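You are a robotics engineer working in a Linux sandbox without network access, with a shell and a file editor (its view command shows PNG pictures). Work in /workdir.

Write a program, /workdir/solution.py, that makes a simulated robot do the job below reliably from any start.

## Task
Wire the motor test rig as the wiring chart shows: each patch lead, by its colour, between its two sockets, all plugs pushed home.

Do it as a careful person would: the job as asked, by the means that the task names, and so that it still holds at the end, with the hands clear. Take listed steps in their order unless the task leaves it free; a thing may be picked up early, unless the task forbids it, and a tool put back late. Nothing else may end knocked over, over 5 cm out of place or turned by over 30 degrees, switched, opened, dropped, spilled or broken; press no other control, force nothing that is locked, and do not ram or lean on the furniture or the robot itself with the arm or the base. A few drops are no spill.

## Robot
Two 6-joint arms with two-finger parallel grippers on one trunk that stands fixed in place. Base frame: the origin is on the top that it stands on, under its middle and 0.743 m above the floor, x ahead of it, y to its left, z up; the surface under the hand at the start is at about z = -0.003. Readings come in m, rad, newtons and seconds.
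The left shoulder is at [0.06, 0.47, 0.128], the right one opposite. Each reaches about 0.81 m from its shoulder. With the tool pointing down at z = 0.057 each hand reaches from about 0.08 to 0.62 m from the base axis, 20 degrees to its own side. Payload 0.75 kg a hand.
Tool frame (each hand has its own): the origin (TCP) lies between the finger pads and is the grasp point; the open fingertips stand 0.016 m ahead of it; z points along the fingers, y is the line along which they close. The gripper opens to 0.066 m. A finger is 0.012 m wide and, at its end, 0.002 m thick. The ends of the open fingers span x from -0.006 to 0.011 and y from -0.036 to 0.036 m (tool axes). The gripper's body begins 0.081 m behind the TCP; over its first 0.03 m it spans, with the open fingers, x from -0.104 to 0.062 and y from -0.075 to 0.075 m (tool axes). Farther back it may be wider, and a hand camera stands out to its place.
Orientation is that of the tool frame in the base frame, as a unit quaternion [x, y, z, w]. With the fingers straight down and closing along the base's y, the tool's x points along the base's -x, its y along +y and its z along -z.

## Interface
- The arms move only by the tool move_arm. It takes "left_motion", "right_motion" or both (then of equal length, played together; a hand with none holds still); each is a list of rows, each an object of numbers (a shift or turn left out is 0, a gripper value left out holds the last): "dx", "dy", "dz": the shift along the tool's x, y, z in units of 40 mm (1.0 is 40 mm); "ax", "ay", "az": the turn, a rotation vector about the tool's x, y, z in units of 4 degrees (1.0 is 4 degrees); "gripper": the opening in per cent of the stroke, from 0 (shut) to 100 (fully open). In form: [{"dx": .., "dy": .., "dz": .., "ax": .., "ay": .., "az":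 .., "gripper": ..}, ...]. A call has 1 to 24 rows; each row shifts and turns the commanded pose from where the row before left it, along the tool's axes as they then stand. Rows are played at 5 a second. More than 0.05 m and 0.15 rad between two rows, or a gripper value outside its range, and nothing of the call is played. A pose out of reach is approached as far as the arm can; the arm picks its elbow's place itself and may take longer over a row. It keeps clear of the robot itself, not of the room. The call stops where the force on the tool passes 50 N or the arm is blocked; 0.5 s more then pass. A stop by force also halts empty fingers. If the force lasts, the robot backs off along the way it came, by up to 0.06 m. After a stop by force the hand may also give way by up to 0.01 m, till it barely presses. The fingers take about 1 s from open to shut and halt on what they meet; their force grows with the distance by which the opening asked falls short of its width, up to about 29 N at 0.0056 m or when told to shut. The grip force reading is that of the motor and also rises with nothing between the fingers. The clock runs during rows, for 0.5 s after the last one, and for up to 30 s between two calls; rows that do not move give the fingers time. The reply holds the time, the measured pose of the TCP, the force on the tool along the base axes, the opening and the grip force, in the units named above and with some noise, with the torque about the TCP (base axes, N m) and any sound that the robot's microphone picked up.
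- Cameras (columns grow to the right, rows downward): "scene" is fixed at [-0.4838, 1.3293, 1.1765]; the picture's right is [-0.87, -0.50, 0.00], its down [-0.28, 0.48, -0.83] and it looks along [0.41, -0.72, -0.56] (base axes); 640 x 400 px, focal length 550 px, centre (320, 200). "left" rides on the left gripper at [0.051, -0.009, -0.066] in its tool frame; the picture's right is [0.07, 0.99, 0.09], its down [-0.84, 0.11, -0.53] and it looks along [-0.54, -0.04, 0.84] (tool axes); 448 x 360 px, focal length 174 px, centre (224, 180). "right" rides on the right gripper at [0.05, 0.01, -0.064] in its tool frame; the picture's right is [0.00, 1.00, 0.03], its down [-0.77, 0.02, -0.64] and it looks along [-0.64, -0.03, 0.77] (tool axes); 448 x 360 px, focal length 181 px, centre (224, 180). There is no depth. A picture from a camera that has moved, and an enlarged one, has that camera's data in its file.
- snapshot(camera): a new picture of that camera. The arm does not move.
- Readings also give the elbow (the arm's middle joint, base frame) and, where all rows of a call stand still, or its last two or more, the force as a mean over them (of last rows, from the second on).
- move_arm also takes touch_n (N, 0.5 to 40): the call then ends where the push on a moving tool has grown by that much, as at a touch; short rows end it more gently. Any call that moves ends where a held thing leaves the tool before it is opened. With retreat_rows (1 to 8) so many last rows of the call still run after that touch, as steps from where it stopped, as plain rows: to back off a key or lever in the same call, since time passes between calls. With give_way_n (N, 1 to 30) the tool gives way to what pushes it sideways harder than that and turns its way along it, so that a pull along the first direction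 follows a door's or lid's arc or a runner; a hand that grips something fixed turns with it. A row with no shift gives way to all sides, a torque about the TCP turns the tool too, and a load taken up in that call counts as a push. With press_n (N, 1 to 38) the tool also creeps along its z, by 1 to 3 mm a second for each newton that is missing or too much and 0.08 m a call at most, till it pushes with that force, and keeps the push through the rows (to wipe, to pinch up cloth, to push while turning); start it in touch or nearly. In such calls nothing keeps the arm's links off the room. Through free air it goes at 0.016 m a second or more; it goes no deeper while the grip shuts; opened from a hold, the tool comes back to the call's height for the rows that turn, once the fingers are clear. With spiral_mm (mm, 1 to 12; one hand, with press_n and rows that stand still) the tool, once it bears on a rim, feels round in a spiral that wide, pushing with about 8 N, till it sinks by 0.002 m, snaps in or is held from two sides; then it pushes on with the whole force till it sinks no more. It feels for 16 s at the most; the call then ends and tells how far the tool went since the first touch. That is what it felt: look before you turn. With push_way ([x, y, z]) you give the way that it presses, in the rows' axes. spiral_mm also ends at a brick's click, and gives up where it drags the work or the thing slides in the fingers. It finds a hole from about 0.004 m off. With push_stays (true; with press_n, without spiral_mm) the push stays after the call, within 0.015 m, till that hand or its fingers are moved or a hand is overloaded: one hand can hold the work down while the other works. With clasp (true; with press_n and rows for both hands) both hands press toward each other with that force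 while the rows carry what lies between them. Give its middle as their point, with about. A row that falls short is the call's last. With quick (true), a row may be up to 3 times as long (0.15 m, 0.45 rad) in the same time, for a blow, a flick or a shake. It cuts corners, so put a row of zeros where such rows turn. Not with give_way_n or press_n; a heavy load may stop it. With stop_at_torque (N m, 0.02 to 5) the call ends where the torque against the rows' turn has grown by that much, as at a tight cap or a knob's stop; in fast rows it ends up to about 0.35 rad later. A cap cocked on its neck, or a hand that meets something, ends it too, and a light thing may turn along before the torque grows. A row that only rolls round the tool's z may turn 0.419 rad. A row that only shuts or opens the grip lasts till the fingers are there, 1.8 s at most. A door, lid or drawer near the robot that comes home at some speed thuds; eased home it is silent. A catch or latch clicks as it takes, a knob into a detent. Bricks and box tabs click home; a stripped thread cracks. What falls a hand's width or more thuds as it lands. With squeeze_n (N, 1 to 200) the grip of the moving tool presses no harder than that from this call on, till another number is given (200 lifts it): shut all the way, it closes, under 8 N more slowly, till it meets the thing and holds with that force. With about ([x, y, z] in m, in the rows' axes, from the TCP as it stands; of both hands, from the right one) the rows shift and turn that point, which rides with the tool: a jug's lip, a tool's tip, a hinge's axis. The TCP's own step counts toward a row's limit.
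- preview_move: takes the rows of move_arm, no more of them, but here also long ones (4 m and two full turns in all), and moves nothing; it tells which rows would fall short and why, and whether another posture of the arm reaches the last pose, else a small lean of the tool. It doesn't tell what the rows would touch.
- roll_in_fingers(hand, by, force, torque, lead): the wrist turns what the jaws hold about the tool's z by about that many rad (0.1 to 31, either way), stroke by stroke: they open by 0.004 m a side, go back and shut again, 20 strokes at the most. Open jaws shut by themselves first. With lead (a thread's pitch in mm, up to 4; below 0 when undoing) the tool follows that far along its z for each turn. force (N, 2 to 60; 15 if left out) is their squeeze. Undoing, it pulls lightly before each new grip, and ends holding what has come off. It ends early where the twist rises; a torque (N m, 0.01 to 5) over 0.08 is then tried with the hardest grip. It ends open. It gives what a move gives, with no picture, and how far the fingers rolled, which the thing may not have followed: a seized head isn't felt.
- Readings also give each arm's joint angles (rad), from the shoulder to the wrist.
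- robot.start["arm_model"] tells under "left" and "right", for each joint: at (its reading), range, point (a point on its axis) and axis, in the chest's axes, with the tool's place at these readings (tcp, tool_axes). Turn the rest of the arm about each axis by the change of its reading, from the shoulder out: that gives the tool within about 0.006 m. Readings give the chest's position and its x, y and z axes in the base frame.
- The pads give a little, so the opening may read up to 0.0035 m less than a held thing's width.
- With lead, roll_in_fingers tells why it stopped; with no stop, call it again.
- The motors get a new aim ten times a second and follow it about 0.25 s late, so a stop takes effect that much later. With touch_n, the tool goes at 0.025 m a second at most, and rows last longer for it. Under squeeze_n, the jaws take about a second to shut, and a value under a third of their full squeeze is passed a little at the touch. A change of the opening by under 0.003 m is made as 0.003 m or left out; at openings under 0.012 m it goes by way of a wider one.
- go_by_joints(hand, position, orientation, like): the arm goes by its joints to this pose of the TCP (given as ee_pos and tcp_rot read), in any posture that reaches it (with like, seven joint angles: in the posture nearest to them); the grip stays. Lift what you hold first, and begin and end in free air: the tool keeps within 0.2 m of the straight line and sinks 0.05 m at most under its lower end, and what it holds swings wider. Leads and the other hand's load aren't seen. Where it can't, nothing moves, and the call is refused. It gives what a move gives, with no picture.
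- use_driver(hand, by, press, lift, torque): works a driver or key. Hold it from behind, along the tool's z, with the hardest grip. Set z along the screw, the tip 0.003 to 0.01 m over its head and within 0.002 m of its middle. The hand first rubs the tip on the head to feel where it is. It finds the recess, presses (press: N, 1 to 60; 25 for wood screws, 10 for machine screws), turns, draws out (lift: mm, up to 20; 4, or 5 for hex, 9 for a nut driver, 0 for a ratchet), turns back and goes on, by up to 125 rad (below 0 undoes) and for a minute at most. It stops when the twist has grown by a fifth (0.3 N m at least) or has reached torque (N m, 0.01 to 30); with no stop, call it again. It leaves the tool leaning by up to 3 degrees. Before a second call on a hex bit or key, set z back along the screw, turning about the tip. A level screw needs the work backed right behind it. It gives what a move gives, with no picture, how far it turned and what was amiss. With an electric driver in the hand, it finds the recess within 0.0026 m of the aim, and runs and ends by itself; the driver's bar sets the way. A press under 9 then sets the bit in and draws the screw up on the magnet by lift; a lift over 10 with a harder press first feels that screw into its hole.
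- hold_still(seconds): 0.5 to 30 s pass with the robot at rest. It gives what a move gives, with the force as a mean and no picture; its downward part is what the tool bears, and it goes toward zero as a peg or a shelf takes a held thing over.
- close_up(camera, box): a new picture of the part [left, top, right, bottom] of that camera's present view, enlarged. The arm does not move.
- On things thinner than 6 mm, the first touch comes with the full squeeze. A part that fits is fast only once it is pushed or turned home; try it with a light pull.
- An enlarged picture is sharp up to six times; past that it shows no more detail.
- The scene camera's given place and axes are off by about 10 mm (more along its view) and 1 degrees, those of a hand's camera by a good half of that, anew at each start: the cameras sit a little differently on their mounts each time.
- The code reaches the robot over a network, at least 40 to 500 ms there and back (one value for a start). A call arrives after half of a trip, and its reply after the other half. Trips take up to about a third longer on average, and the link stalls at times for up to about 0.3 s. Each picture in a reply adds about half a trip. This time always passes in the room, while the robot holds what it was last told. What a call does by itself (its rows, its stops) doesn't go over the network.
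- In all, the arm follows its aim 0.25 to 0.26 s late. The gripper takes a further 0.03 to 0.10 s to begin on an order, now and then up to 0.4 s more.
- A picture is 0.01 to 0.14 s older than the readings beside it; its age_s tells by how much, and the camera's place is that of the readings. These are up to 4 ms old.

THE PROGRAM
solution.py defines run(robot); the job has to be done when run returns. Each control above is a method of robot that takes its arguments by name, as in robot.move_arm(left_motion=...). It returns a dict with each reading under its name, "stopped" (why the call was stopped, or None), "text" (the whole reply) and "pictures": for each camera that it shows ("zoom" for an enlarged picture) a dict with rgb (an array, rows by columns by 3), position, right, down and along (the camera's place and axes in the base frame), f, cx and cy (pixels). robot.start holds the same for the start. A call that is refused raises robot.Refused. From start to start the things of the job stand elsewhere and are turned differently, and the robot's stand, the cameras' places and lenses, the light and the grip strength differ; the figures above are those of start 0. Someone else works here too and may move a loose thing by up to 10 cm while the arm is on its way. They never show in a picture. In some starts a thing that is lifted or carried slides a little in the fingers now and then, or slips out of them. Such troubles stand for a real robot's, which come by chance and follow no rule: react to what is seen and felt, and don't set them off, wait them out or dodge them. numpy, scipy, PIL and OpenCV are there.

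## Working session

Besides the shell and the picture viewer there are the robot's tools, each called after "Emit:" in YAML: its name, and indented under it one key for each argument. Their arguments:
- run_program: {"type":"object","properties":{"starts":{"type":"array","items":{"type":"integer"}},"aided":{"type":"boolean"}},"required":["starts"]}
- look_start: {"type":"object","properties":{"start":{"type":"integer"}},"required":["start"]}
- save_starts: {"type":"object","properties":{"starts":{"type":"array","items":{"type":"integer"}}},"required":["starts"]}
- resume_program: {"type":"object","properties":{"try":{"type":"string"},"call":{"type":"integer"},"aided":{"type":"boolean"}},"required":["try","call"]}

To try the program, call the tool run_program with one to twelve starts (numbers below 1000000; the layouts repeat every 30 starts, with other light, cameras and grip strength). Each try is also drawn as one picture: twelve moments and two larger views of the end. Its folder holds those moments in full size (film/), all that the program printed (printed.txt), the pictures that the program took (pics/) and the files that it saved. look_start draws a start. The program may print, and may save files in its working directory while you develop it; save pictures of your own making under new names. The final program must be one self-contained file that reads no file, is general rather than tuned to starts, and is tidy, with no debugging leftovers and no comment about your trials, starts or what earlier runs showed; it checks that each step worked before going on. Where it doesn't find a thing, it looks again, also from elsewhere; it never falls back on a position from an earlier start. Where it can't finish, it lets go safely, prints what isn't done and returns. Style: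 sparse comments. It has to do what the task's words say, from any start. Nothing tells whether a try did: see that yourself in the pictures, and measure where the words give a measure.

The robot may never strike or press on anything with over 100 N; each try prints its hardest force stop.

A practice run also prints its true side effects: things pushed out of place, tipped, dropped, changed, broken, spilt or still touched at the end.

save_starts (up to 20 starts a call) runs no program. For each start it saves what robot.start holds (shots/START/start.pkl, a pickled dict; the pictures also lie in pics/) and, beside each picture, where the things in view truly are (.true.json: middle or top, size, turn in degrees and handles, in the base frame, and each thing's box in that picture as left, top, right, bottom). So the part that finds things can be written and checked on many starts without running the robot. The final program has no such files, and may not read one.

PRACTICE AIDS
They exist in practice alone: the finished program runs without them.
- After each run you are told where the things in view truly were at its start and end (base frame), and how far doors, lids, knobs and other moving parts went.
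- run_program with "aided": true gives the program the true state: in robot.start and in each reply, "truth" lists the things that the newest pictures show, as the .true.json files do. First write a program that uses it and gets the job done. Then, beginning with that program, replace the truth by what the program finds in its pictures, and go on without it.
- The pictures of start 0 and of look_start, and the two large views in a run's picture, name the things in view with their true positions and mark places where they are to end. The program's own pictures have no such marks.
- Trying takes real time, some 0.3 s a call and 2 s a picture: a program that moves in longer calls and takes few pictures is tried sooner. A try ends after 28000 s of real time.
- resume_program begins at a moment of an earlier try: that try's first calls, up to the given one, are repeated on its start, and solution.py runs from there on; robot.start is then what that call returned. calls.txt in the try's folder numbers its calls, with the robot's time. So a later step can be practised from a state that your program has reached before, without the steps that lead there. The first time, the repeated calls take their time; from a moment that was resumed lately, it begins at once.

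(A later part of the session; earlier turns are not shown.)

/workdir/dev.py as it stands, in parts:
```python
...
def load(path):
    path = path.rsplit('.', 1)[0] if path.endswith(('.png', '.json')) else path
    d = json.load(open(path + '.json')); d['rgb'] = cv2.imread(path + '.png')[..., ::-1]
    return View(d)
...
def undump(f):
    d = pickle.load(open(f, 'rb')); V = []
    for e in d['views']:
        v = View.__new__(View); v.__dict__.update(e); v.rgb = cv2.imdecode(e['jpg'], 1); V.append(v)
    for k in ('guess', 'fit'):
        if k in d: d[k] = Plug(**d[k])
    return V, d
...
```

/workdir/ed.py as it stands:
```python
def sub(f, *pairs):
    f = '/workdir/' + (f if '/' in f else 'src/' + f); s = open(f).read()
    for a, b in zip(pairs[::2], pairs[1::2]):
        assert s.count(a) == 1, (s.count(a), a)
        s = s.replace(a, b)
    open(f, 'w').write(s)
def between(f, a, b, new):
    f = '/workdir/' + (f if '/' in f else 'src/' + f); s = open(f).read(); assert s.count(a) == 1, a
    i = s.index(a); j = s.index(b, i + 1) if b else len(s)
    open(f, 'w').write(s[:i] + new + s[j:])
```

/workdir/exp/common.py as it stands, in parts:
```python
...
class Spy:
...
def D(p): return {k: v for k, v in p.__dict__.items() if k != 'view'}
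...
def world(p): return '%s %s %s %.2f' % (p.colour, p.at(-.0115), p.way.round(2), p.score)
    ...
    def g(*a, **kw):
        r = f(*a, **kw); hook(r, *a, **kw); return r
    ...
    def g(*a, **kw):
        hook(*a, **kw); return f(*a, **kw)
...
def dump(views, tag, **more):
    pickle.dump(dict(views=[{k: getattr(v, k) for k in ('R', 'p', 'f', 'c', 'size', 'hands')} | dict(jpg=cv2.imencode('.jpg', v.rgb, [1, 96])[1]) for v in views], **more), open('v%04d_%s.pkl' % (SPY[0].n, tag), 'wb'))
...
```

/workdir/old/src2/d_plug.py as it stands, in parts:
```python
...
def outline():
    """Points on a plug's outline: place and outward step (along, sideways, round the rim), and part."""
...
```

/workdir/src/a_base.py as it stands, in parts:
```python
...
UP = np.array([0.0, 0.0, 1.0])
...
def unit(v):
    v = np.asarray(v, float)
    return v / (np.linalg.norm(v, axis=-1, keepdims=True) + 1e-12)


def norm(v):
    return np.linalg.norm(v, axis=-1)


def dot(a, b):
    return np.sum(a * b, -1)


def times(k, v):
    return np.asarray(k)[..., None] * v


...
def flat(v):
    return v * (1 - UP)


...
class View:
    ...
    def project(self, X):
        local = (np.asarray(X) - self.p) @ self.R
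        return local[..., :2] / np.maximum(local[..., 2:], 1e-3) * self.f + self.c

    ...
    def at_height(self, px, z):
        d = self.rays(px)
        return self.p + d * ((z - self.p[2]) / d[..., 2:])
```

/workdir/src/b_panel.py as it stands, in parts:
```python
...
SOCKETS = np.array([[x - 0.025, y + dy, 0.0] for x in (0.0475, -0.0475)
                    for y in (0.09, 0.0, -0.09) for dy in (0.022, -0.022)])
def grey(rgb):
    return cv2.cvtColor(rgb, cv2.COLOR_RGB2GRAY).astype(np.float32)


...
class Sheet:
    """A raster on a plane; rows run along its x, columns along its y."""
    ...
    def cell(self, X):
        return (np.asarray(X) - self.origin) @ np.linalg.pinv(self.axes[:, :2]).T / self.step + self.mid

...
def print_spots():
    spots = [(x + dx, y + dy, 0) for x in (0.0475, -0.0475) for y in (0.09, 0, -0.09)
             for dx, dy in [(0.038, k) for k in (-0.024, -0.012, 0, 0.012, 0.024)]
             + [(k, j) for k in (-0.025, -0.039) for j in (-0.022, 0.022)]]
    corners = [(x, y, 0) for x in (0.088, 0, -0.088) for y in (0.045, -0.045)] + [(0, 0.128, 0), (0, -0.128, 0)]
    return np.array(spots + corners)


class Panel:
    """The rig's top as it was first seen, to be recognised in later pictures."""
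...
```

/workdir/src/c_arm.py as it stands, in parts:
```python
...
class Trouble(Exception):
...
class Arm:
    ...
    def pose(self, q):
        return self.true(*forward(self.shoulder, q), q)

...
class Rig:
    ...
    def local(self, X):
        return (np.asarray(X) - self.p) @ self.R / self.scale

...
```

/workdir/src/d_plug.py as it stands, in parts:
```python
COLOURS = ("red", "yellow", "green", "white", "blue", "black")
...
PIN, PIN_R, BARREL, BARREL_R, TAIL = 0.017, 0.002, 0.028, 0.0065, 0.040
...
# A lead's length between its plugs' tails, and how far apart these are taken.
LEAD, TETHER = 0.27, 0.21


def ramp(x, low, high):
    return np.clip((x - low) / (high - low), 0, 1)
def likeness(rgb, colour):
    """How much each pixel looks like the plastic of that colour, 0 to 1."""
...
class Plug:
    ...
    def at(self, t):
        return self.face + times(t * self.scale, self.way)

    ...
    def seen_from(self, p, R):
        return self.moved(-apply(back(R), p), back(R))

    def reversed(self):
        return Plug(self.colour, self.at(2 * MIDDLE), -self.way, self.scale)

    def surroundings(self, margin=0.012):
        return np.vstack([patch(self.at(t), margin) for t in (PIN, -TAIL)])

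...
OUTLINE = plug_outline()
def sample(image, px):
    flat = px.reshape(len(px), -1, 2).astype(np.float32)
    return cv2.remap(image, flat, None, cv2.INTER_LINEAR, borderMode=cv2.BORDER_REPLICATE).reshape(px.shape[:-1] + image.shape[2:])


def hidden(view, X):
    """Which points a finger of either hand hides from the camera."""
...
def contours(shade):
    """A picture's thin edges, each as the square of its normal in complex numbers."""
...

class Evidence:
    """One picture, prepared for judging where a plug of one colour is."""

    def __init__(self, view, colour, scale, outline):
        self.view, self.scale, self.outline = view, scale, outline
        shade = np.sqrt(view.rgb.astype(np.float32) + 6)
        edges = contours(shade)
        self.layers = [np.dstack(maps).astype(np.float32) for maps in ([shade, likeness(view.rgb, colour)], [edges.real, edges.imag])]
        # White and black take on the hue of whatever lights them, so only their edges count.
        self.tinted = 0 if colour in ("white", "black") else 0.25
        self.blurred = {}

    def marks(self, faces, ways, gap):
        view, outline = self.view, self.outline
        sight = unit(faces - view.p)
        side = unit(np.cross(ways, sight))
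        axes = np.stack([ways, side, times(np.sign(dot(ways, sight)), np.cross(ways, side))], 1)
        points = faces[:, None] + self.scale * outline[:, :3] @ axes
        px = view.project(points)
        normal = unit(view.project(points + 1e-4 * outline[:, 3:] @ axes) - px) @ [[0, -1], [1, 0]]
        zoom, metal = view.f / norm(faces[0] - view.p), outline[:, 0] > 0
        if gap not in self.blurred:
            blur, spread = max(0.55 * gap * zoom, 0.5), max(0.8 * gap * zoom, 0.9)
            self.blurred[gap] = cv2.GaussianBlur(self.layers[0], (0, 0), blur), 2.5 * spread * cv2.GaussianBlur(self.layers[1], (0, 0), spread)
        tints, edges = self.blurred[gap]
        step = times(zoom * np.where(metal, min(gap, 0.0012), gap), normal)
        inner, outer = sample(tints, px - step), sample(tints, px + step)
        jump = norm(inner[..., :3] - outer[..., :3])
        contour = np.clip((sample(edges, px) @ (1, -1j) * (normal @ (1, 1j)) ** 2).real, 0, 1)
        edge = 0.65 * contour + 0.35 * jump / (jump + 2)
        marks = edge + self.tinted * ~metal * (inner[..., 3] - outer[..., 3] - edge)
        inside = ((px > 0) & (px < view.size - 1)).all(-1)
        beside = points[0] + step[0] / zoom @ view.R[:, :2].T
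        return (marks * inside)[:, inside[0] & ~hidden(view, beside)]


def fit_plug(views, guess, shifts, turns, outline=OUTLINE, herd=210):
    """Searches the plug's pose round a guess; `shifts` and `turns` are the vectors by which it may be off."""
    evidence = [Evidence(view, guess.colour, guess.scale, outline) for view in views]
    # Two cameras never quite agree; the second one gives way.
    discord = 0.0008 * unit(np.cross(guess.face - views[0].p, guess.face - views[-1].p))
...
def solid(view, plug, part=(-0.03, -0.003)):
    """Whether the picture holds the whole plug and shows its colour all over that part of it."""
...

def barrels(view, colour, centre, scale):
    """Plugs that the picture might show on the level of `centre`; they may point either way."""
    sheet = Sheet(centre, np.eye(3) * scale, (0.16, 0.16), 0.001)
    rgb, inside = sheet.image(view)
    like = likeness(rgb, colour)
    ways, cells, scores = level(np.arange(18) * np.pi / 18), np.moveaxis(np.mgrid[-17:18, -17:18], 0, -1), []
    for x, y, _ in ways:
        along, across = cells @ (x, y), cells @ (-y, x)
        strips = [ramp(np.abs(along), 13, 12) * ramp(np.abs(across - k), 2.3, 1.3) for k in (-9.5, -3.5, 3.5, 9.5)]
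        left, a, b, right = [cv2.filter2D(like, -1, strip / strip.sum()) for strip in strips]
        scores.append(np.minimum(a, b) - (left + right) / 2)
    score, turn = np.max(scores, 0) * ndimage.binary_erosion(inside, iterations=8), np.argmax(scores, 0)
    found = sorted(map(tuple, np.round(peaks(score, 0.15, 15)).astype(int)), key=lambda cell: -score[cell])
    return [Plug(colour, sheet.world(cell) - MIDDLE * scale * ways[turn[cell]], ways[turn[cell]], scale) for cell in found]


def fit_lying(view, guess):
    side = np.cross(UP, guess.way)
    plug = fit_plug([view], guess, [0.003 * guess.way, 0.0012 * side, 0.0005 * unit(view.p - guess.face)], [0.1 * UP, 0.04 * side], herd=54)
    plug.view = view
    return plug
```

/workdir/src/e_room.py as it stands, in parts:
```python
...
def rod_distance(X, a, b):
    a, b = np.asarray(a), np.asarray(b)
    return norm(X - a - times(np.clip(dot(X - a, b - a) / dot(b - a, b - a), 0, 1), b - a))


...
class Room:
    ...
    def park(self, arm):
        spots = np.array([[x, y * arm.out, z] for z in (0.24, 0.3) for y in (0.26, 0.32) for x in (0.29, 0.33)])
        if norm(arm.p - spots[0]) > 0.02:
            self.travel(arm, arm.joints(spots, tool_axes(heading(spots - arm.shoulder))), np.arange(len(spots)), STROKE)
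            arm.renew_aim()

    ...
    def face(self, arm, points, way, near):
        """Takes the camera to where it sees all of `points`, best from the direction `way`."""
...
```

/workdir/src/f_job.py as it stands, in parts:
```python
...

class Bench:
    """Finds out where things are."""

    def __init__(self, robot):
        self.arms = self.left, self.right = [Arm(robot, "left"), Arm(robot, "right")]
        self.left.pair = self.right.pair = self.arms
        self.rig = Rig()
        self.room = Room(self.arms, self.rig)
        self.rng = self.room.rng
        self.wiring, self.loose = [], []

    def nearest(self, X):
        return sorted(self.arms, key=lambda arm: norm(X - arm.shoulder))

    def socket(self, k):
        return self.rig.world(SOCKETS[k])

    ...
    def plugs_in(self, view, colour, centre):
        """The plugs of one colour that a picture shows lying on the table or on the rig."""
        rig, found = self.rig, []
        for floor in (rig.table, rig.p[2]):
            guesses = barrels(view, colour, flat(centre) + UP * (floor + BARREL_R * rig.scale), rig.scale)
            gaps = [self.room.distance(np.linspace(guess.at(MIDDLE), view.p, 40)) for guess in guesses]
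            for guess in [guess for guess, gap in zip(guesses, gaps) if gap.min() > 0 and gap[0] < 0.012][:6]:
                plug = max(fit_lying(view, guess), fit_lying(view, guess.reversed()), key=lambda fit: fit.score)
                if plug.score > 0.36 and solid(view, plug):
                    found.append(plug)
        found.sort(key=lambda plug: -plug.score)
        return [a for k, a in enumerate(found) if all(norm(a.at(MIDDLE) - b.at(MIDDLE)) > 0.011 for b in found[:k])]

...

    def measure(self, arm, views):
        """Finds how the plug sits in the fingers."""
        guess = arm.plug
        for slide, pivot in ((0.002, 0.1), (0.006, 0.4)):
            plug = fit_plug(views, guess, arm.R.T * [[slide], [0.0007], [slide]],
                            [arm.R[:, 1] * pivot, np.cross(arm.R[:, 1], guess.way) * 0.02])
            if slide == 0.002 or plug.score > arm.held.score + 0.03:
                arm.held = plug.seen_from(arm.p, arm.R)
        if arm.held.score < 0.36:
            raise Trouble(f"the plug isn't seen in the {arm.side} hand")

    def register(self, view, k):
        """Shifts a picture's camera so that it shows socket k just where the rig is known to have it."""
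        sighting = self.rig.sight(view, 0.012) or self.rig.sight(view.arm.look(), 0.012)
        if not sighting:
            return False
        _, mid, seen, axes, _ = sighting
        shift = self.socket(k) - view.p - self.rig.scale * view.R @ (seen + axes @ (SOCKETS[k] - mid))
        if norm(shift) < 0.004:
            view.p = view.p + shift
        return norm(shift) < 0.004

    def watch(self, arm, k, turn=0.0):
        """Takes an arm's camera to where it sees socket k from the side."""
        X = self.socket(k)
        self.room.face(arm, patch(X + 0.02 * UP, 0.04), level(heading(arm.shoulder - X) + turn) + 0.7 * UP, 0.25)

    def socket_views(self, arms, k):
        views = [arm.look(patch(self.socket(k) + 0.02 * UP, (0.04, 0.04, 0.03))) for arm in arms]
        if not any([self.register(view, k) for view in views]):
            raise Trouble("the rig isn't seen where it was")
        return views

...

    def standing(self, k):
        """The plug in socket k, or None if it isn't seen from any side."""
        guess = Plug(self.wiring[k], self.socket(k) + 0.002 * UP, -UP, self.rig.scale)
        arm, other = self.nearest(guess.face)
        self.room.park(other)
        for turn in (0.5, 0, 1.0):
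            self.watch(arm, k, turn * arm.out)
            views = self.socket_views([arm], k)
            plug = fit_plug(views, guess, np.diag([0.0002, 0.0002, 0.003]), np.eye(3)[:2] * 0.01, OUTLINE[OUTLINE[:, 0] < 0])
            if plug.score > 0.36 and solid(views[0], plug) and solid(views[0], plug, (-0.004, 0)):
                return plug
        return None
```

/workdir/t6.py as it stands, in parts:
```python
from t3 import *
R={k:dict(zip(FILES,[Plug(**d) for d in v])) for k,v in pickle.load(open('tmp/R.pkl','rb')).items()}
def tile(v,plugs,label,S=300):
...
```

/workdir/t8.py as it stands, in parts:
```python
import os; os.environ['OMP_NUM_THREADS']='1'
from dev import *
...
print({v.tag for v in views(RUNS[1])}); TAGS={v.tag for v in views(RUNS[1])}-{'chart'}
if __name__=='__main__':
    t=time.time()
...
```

View /workdir/tmp/a.png

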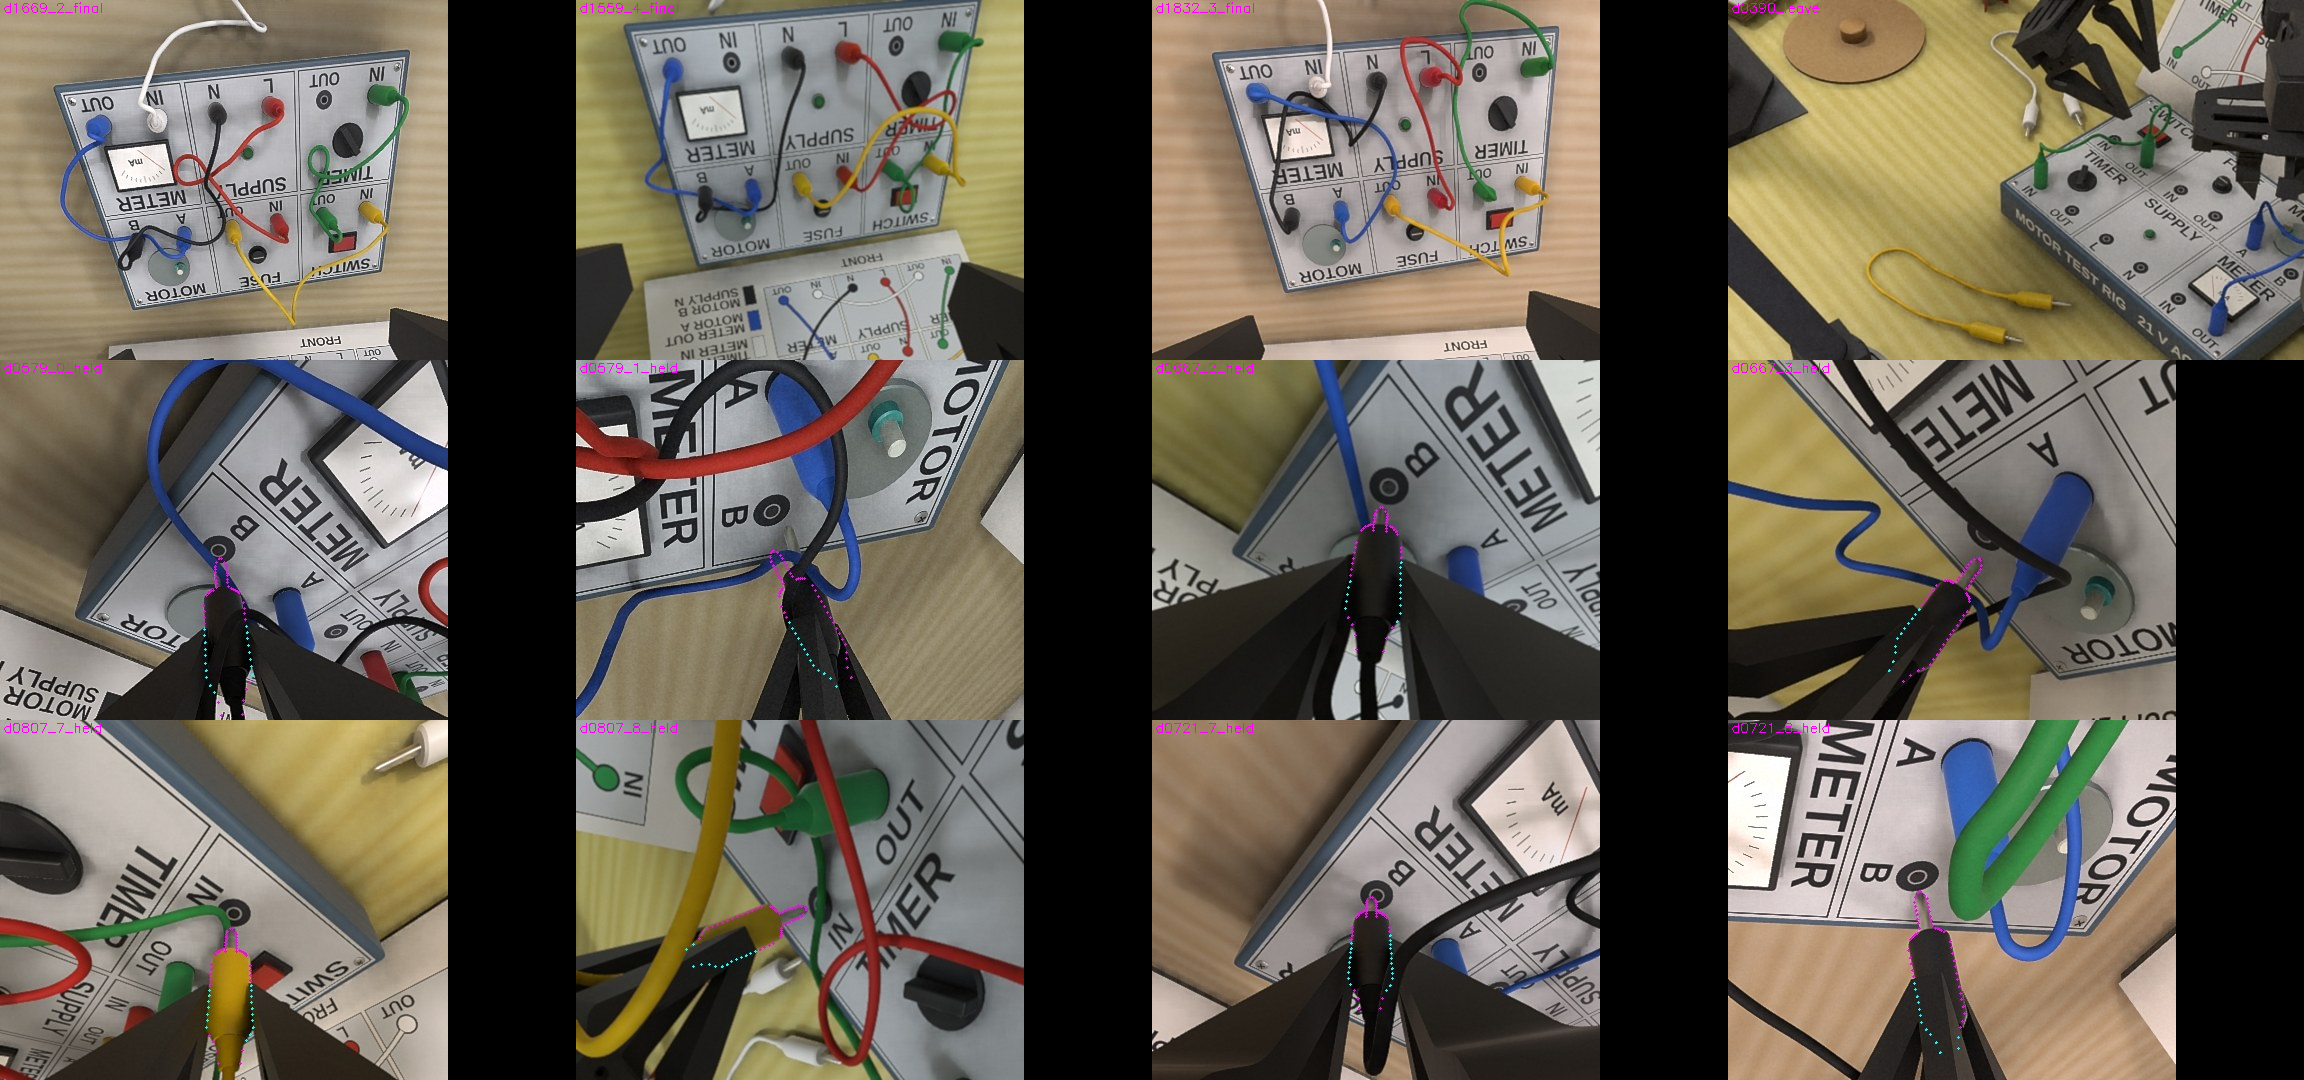

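```bash
cd /workdir && cat > e1.py <<'E'
from ed import *
between('d_plug.py', 'class Evidence', 'def barrels', '''class Evidence:
    """One picture, prepared for judging where a plug of one colour is."""

    def __init__(self, view, colour):
        shade = np.sqrt(view.rgb.astype(np.float32) + 6)
        edges = contours(shade)
        self.tints = np.dstack([shade, likeness(view.rgb, colour)]).astype(np.float32)
        self.edges = np.dstack([edges.real, edges.imag]).astype(np.float32)
        self.view, self.blurred = view, {}
        # White and black take on the hue of whatever lights them, so their colour counts for little.
        self.weight = 0.08 if colour in ("white", "black") else 0.2

    def marks(self, faces, ways, outline, gap):
        """For each pose, how well the picture bears out each point of the outline that is in sight."""
        view = self.view
        sight = unit(faces - view.p)
        side = unit(np.cross(ways, sight))
        axes = np.stack([ways, side, times(np.sign(dot(ways, sight)), np.cross(ways, side))], 1)
        points = faces[:, None] + outline[:, :3] @ axes
        px = view.project(points)
        normal = unit(view.project(points + 1e-4 * outline[:, 3:] @ axes) - px) @ [[0, -1], [1, 0]]
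        zoom, metal = view.f / norm(faces[0] - view.p), outline[:, 0] > 0
        if gap not in self.blurred:
            blur, spread = max(0.55 * gap * zoom, 0.5), max(0.8 * gap * zoom, 0.9)
            self.blurred[gap] = cv2.GaussianBlur(self.tints, (0, 0), blur), 2.5 * spread * cv2.GaussianBlur(self.edges, (0, 0), spread)
        tints, edges = self.blurred[gap]
        step = times(zoom * np.where(metal, min(gap, 0.0012), gap), normal)
        jump = sample(tints, px - step) - sample(tints, px + step)
        contour = np.clip((sample(edges, px) @ (1, -1j) * (normal @ (1, 1j)) ** 2).real, 0, 1)
        marks = 0.65 * contour + 0.35 - 0.7 / (norm(jump[..., :3]) + 2) + self.weight * ~metal * jump[..., 3]
        inside = ((px > 0) & (px < view.size - 1)).all(-1)
        return (marks * inside)[:, inside[0] & ~hidden(view, points[0] + step[0] / zoom @ view.R[:, :2].T)]


def search_plug(evidence, guess, shifts, turns, outline=OUTLINE, herd=210):
    """Searches the plug's pose round a guess; `shifts` and `turns` are the vectors by which it may be off."""
    # Two cameras never quite agree; the second one gives way.
    discord = 0.0008 * unit(np.cross(guess.face - evidence[0].view.p, guess.face - evidence[-1].view.p))
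    swings, rng = np.cross(turns, guess.way), np.random.default_rng(0)

    def judge(x, gap):
        ways = unit(guess.way + x[:, 3:5] @ swings)
        faces = guess.at(-0.008) + x[:, :3] @ shifts + 0.008 * guess.scale * ways
        marks = np.hstack([e.marks(faces + j * x[:, 5:] * discord, ways, guess.scale * outline, gap) for j, e in enumerate(evidence)])
        return marks.sum(1) / max(marks.shape[1], 0.5 * len(outline) * len(evidence)) - 0.002 * dot(x, x), faces, ways

    # Differential evolution, from coarse to fine; the herd is thinned at each stage.
    x = times(np.linspace(0, 1.5, 20 * herd) ** 0.5, rng.normal(size=(20 * herd, 6)))
    for gap, keep, rounds in ((0.0018, herd, 4), (0.001, herd * 2 // 3, 10), (0.0005, herd // 3, 16)):
        merit = judge(x, gap)[0]
        for _ in range(rounds):
            x = x[np.argsort(-merit)[:keep]]
            lead, a, b = x[rng.integers([[keep // 6], [keep], [keep]], size=(3, keep))]
            trial = x + rng.uniform(0.3, 0.9, (keep, 1)) * (lead - x + a - b)
            merit, new = np.split(judge(np.vstack([x, trial]), gap)[0], 2)
            x[new > merit], merit = trial[new > merit], np.maximum(merit, new)
    merit, faces, ways = judge(x[[merit.argmax()]], gap)
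    return Plug(guess.colour, faces[0], ways[0], guess.scale, merit[0])


def fit_plug(views, guess, *ranges, outline=OUTLINE):
    """The best pose within the first range of shifts and turns, unless a later one holds a clearly better pose."""
    evidence = [Evidence(view, guess.colour) for view in views]
    fits = [search_plug(evidence, guess, shifts, turns, outline) for shifts, turns in ranges]
    return max(fits, key=lambda plug: plug.score - 0.025 * fits.index(plug))


def coloured(view, plug):
    """The share of the barrel that shows the plug's colour."""
    side = unit(np.cross(plug.way, plug.face - view.p))
    body = plug.at(np.linspace(-0.028, -0.003, 10))[:, None] + times(np.linspace(-0.004, 0.004, 5), side)
    return np.mean(likeness(sample(view.rgb, view.project(body)), plug.colour) > 0.2)


''')
between('d_plug.py', 'def fit_lying', None, '''def fit_lying(view, guess):
    """The plug that lies where the guess does, pointing either way, if the picture shows all of it; else None."""
    evidence, side = [Evidence(view, guess.colour)], np.cross(UP, guess.way)
    shifts, turns = np.array([0.003 * guess.way, 0.0012 * side, 0.0005 * unit(view.p - guess.face)]), [0.1 * UP, 0.04 * side]
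    plug = max((search_plug(evidence, either, shifts, turns, herd=54) for either in (guess, guess.reversed())), key=lambda fit: fit.score)
    plug.view, ends = view, view.project(plug.at(np.array([PIN, -TAIL])))
    return plug if plug.score > SEEN and coloured(view, plug) > 0.7 and ((ends > 0) & (ends < view.size)).all() else None
''')
sub('d_plug.py', 'LEAD, TETHER = 0.27, 0.21\n', 'LEAD, TETHER = 0.27, 0.21\n# The score from which an outline counts as seen.\nSEEN = 0.48\n')
sub('f_job.py', '''            for guess in [guess for guess, gap in zip(guesses, gaps) if gap.min() > 0 and gap[0] < 0.012][:6]:
                plug = max(fit_lying(view, guess), fit_lying(view, guess.reversed()), key=lambda fit: fit.score)
                if plug.score > 0.36 and solid(view, plug):
                    found.append(plug)
''', '''            guesses = [guess for guess, gap in zip(guesses, gaps) if gap.min() > 0 and gap[0] < 0.012 and coloured(view, guess) > 0.6]
            found += filter(None, [fit_lying(view, guess) for guess in guesses[:8]])
''')
between('f_job.py', '        guess = arm.plug\n', '    def register', '''        pivots = np.array([arm.R[:, 1], np.cross(arm.R[:, 1], arm.plug.way)])
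        plug = fit_plug(views, arm.plug, *[(times((slide, play, slide), arm.R.T), times((pivot, 0.025), pivots))
                                           for slide, pivot in ((0.002, 0.1), (0.005, 0.35))])
        if plug.score < SEEN:
            raise Trouble(f"the plug isn't seen in the {arm.side} hand")
        arm.held = plug.seen_from(arm.p, arm.R)

''')
sub('f_job.py', '''def measure(self, arm, views):
        """Finds how the plug sits in the fingers."""''', '''def measure(self, arm, views, play=0.0007):
        """Finds how the plug sits in the fingers; `play` is how far it may seem to lie off their middle."""''')
between('f_job.py', '    def standing', None, '''    def strays(self, views, plug, k):
        """Where both pictures show a cable between socket k and the plug over it, counted from the socket."""
        rig, X, shown = self.rig, self.socket(k), []
        cells = np.moveaxis(np.mgrid[-13:14, -13:14, 1:1000 * (plug.face - X)[2]], 0, -1) / 1000
        blank = cv2.erode(np.uint8(grey(rig.panel.rgb) > 0.7 * np.median(rig.panel.rgb)), np.ones((5, 5)))
        for view in views:
            px, zoom = view.project(X + cells), view.f / norm(plug.face - view.p)
            seen = {colour: likeness(sample(view.rgb, px), colour) > 0.4 for colour in COLOURS}
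            seen[plug.colour] &= rod_distance(px, *view.project([plug.face, plug.at(-TAIL)])) > 0.009 * zoom
            seen["black"] &= rod_distance(px, *view.project([plug.face, plug.at(PIN)])) > 0.003 * zoom
            seen["black"] &= sample(blank, rig.panel.sheet.cell(rig.local(view.at_height(px, X[2])))[..., ::-1]) > 0
            shown.append([seen[colour] for colour in COLOURS if colour != "white"])
        return cells[np.all(shown, 0).any(0)]

    def upright(self, views, k):
        guess = Plug(self.wiring[k], self.socket(k) + 0.002 * UP, -UP, self.rig.scale)
        plug = fit_plug(views, guess, (np.diag([0.0002, 0.0002, 0.003]), np.eye(3)[:2] * 0.01), outline=OUTLINE[OUTLINE[:, 0] < 0])
        return plug if plug.score > SEEN else None

    def standing(self, k):
        """The plug in socket k, or None if it isn't seen from any side. One that seems proud is seen from all."""
        arm, other = self.nearest(self.socket(k))
        self.room.park(other)
        found = []
        for turn in (0.5, 0, 1.0):
            self.watch(arm, k, turn * arm.out)
            found += filter(None, [self.upright(self.socket_views([arm], k), k)])
            if len(found) == 1 and found[0].face[2] < self.rig.p[2] + PROUD:
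                break
        return max(found, key=lambda plug: plug.score, default=None)
''')
sub('f_job.py', '\n\nclass Bench', '# How far over the panel the face of a plug that is home may seem to be.\nPROUD = 0.0014\n\n\nclass Bench')
E
./py e1.py && cat > t3.py <<'E'
import os; os.environ['OMP_NUM_THREADS']='1'
from dev import *
from multiprocessing import Pool
cv2.setNumThreads(1)
def bench(f):
    st=pickle.load(open(sorted(glob.glob(os.path.dirname(f)+'/state*'))[0],'rb')); b=Bench.__new__(Bench); rig=b.rig=Rig(); rig.p,rig.yaw,rig.scale=st['rig']; b.wiring=st['job']['wiring']
    rig.panel = Panel.__new__(Panel); rig.panel.sheet = Sheet(np.zeros(3), np.eye(3), (0.115, 0.155), 0.0005); rig.panel.rgb = cv2.imdecode(st['panel'], 1); rig.panel.spots = print_spots(); return b
def refit(f):
    V,d=undump(f); g=d['guess']; kind=f.rsplit('_',1)[1][:-4]
    if 'ranges' in d: return fit_plug(V,g,*d['ranges'],**d['kw'])
    if kind=='pick': return fit_plug(V,g,*[(np.diag([0.0015, 0.0015, z]), [0.04 * UP, t * np.cross(UP, g.way)]) for z,t in ((0.0007,0.02),(0.003,0.15))])
    if kind=='standing': return fit_plug(V,g,(np.diag([0.0002, 0.0002, 0.003]), np.eye(3)[:2] * 0.01), outline=OUTLINE[OUTLINE[:, 0] < 0])
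    R,play=(min(V[0].hands,key=lambda h:h[2])[1],0.002) if kind=='over' else (d['R'],0.0007)
    pivots = np.array([R[:, 1], np.cross(R[:, 1], g.way)])
    return fit_plug(V, g, *[(times((slide, play, slide), R.T), times((pivot, 0.025), pivots)) for slide, pivot in ((0.002, 0.1), (0.005, 0.35))])
def gap(a,b): return 1000*max(norm(a.at(t)-b.at(t)) for t in (PIN,-0.02))
def tile(v,plugs,label,S=300,dots=None):
    px=np.vstack([v.project(p.surroundings(0.007 if dots is None else 0.012)) for p in plugs]); c=(px.min(0)+px.max(0))/2; h=min(np.ptp(px,axis=0).max()/2,230); k=S/2/h
    im=cv2.warpAffine(v.rgb[...,::-1],np.array([[k,0,S/2-k*c[0]],[0,k,S/2-k*c[1]]]),(S,S),flags=cv2.INTER_CUBIC)
    def put(X,col,r=4):
        for x in v.project(X): cv2.circle(im,tuple(int(a) for a in np.clip(((x-c)*k+S/2)*4,-9999,9999)),r,col,-1,shift=2)
    for plug,col in zip(plugs,[(255,0,255),(255,255,0),(0,255,0)]):
        sight = unit(plug.face - v.p); side = unit(np.cross(plug.way, sight)); rim = np.cross(plug.way, side); rim *= np.sign(rim @ np.cross(sight, side))
        put(plug.face + plug.scale * OUTLINE[:, :3] @ np.stack([plug.way, side, rim]),col)
    if dots is not None and len(dots): put(dots[::5],(0,255,255),1)
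    cv2.putText(im,label,(2,12),0,0.45,(0,255,255)); return im
def sheet(ims,n=6):
    while len(ims)%n: ims.append(ims[0]*0)
    cv2.imwrite('tmp/a.png',np.vstack([np.hstack(ims[i:i+n]) for i in range(0,len(ims),n)]))
def name(f): return f.split('start')[1][:-4]
if __name__=='__main__':
    FILES=sorted(f for f in glob.glob('runs/%s*/v*.pkl'%sys.argv[1]) if 'survey' not in f)
    with Pool(2) as P: R=P.map(refit,FILES)
    pickle.dump({f:D(p) for f,p in zip(FILES,R)},open('tmp/R.pkl','wb'))
E
time ./py t3.py 031; cat > t9.py <<'E'
from t3 import *
import collections
R={f:Plug(**d) for f,d in pickle.load(open('tmp/R.pkl','rb')).items()}; T=collections.defaultdict(list); S=collections.defaultdict(list)
for f,p in R.items():
    V,d=undump(f); b=bench(f); k=norm(b.rig.world(SOCKETS)-p.at(PIN)).argmin(); kind=f.rsplit('_',1)[1][:-4]+str(len(V))
    if 'standing' in f: T[f[14:16],k].append('%.1f/%d'%(1000*(p.face[2]-b.rig.p[2]),100*p.score))
    elif kind=='held2' and norm(b.socket(k)-p.at(PIN))<0.018:
        kind='socket'; c=b.strays(V,p,k)
        if len(c): print(name(f),k,len(c),(norm(flat(c))<0.0075).sum(),(c.mean(0)*1000).round(),end=' | ')
    S[kind,p.colour if p.colour in('white','black') else 'col'].append(p.score)
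print()
for a,b in sorted(T.items()): print(*a,*b[:4],end=' | ')
print()
for a,b in sorted(S.items()): print(a,len(b),np.sort(b)[:9].round(2),np.median(b).round(2))
E
./py t9.py
```

```text
17/v0198_held 1 55 0 [-11.  -4.  25.] | 17/v0204_held 1 22 13 [-2. -4. 13.] | 17/v0266_held 11 6 0 [13.  5. 12.] | 17/v0272_held 11 6 0 [13.  4. 10.] | 17/v0579_held 5 371 183 [-1. -3. 14.] | 17/v0585_held 5 575 286 [ 3. -3.  9.] | 17/v0591_held 5 706 384 [ 2. -3. 10.] | 17/v0598_held 5 761 427 [-1. -4. 10.] | 17/v0605_held 5 483 260 [-1. -5. 10.] | 17/v0668_held 0 2 0 [-2. 13. 26.] | 17/v0716_held 3 14 0 [ 10. -11.   3.] | 17/v0952_held 10 232 0 [10. -8.  5.] | 17/v0971_held 10 137 0 [11. -8.  7.] | 17/v0977_held 10 204 0 [10. -9.  6.] | 17/v1193_held 7 20 0 [ 4. 12.  6.] | 17/v1579_held 7 3 0 [ 5. 12.  5.] | 3/v0282_held 11 7 0 [12. -7. 12.] | 3/v0290_held 11 2 0 [12.  2.  1.] | 3/v0305_held 11 2 0 [12.  1.  2.] | 3/v0313_held 11 1 0 [13.  4. 10.] | 3/v0372_held 4 2 0 [ 6.  1. 16.] | 3/v0440_held 8 7 1 [4. 8. 4.] | 3/v0446_held 8 46 30 [4. 5. 8.] | 3/v0454_held 8 56 26 [5. 6. 6.] | 3/v0616_held 9 12 0 [ 8. 12.  3.] | 3/v0667_held 5 68 5 [ 4. -7. 13.] | 3/v0742_held 3 20 0 [-4. 12. 19.] | 3/v0807_held 0 280 180 [-5. -2.  5.] | 8/v0281_held 11 33 0 [12.  4.  2.] | 8/v0826_held 3 372 26 [-6. -6.  9.] | 8/v0831_held 3 271 29 [-7. -4.  7.] | 8/v0966_held 7 310 181 [ 2. -0. 17.] | 8/v1152_held 10 605 58 [ 8. -0.  7.] | 8/v1587_held 7 258 0 [ -6. -10.   3.] | 8/v1594_held 7 331 1 [-4. -9.  3.] | 8/v1697_held 7 42 0 [-10.  -7.   1.] | 8/v1778_held 10 726 168 [ 8. -3.  7.] | 
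17 0 -0.0/78 0.3/73 0.3/76 | 17 1 -1.0/58 -0.8/61 0.2/65 | 17 2 -0.5/88 0.1/91 -0.0/89 | 17 3 0.3/74 0.1/68 0.1/70 0.2/75 | 17 4 0.7/84 0.8/81 -0.5/79 | 17 5 3.0/77 3.0/75 3.0/74 3.3/75 | 17 6 1.3/78 0.9/74 0.8/80 | 17 8 -0.6/92 -0.7/85 -0.5/87 | 17 9 -0.7/84 -0.8/86 -0.7/84 | 17 10 0.5/67 -0.2/72 0.3/61 0.3/73 | 17 11 0.6/80 0.7/81 0.6/81 | 3/ 0 2.0/84 2.0/82 2.6/83 0.2/70 | 3/ 1 -0.0/86 -0.8/88 0.2/74 | 3/ 2 -1.2/71 -1.4/63 -1.0/75 | 3/ 3 -0.3/64 0.0/66 0.0/62 | 3/ 4 -0.7/77 -0.7/83 -0.7/80 | 3/ 5 2.0/64 -0.7/53 2.5/64 -0.8/52 | 3/ 6 -0.8/79 -0.9/77 -1.0/73 | 3/ 8 -0.8/90 -0.9/82 -1.0/83 | 3/ 9 -0.6/87 -0.9/80 -0.9/83 | 3/ 11 -0.6/81 -0.7/82 -0.9/77 | 8/ 0 0.2/80 0.1/79 0.1/79 | 8/ 1 0.3/58 -0.3/49 -1.1/83 | 8/ 2 -0.8/94 -0.7/94 -0.9/90 | 8/ 3 0.1/69 -0.0/71 -0.1/78 0.2/72 | 8/ 4 -0.7/79 -0.7/79 -0.7/80 -0.7/84 | 8/ 5 -0.3/68 -0.9/73 -0.9/68 | 8/ 6 -0.8/87 -0.7/89 0.1/78 | 8/ 8 0.2/87 -0.0/86 0.3/80 | 8/ 9 -0.8/86 -0.7/88 -0.8/79 | 8/ 10 1.4/74 | 8/ 11 -0.9/82 -0.5/83 -0.6/85 | 
('held1', 'black') 13 [0.56 0.62 0.64 0.67 0.68 0.68 0.68 0.69 0.7 ] 0.68
('held1', 'col') 50 [0.68 0.68 0.68 0.68 0.69 0.7  0.71 0.71 0.73] 0.79
('held1', 'white') 52 [0.44 0.47 0.5  0.53 0.54 0.55 0.56 0.57 0.57] 0.64
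('held2', 'black') 6 [0.64 0.67 0.69 0.7  0.75 0.76] 0.7
('held2', 'col') 24 [0.68 0.69 0.7  0.7  0.71 0.72 0.73 0.75 0.75] 0.76
('held2', 'white') 12 [0.58 0.59 0.6  0.61 0.64 0.66 0.66 0.69 0.7 ] 0.66
('over2', 'black') 6 [0.65 0.66 0.66 0.74 0.74 0.76] 0.7
('over2', 'col') 24 [0.58 0.7  0.73 0.73 0.74 0.76 0.77 0.78 0.79] 0.8
('over2', 'white') 19 [0.37 0.39 0.53 0.59 0.59 0.6  0.6  0.61 0.62] 0.63
('pick2', 'black') 8 [0.6  0.62 0.63 0.64 0.64 0.66 0.68 0.69] 0.64
('pick2', 'col') 26 [0.39 0.61 0.62 0.62 0.62 0.63 0.64 0.65 0.67] 0.69
('pick2', 'white') 88 [0.32 0.36 0.36 0.39 0.53 0.55 0.57 0.59 0.64] 0.73
('socket', 'black') 19 [0.49 0.49 0.5  0.5  0.53 0.58 0.59 0.62 0.62] 0.62
('socket', 'col') 53 [0.56 0.57 0.58 0.59 0.59 0.59 0.6  0.6  0.61] 0.68
('socket', 'white') 14 [0.48 0.49 0.49 0.49 0.5  0.51 0.51 0.54 0.55] 0.53
('standing1', 'black') 30 [0.53 0.54 0.64 0.64 0.67 0.68 0.69 0.72 0.73] 0.76
('standing1', 'col') 86 [0.5  0.59 0.59 0.62 0.62 0.63 0.64 0.66 0.67] 0.8
('standing1', 'white') 6 [0.61 0.67 0.68 0.72 0.73 0.74] 0.7
real	2m36.696s
user	4m20.947s
sys	0m21.355s
```

```bash
cd /workdir && cat > t6.py <<'E'
from t3 import *
R={f:Plug(**d) for f,d in pickle.load(open('tmp/R.pkl','rb')).items()}; ims=[]
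for n in sys.argv[1:]:
    f=[f for f in R if 'start'+n in f][0]; V,d=undump(f); p=R[f]; b=bench(f); k=norm(b.rig.world(SOCKETS)-p.at(PIN)).argmin()
    c=b.strays(V,p,k)+b.socket(k) if 'held' in f and norm(b.socket(k)-p.at(PIN))<0.018 else None
    ims+=[tile(v,[p],'%s %.2f'%(n,p.score),dots=c) for v in V]
sheet(ims)
E
./py t6.py 17/v0204 17/v0579 17/v0598 3/v0446 3/v0667 8/v0826 8/v0966 8/v1152 8/v1778 8/v1587 17/v0952 17/v1193
```

```text
(no output)
```

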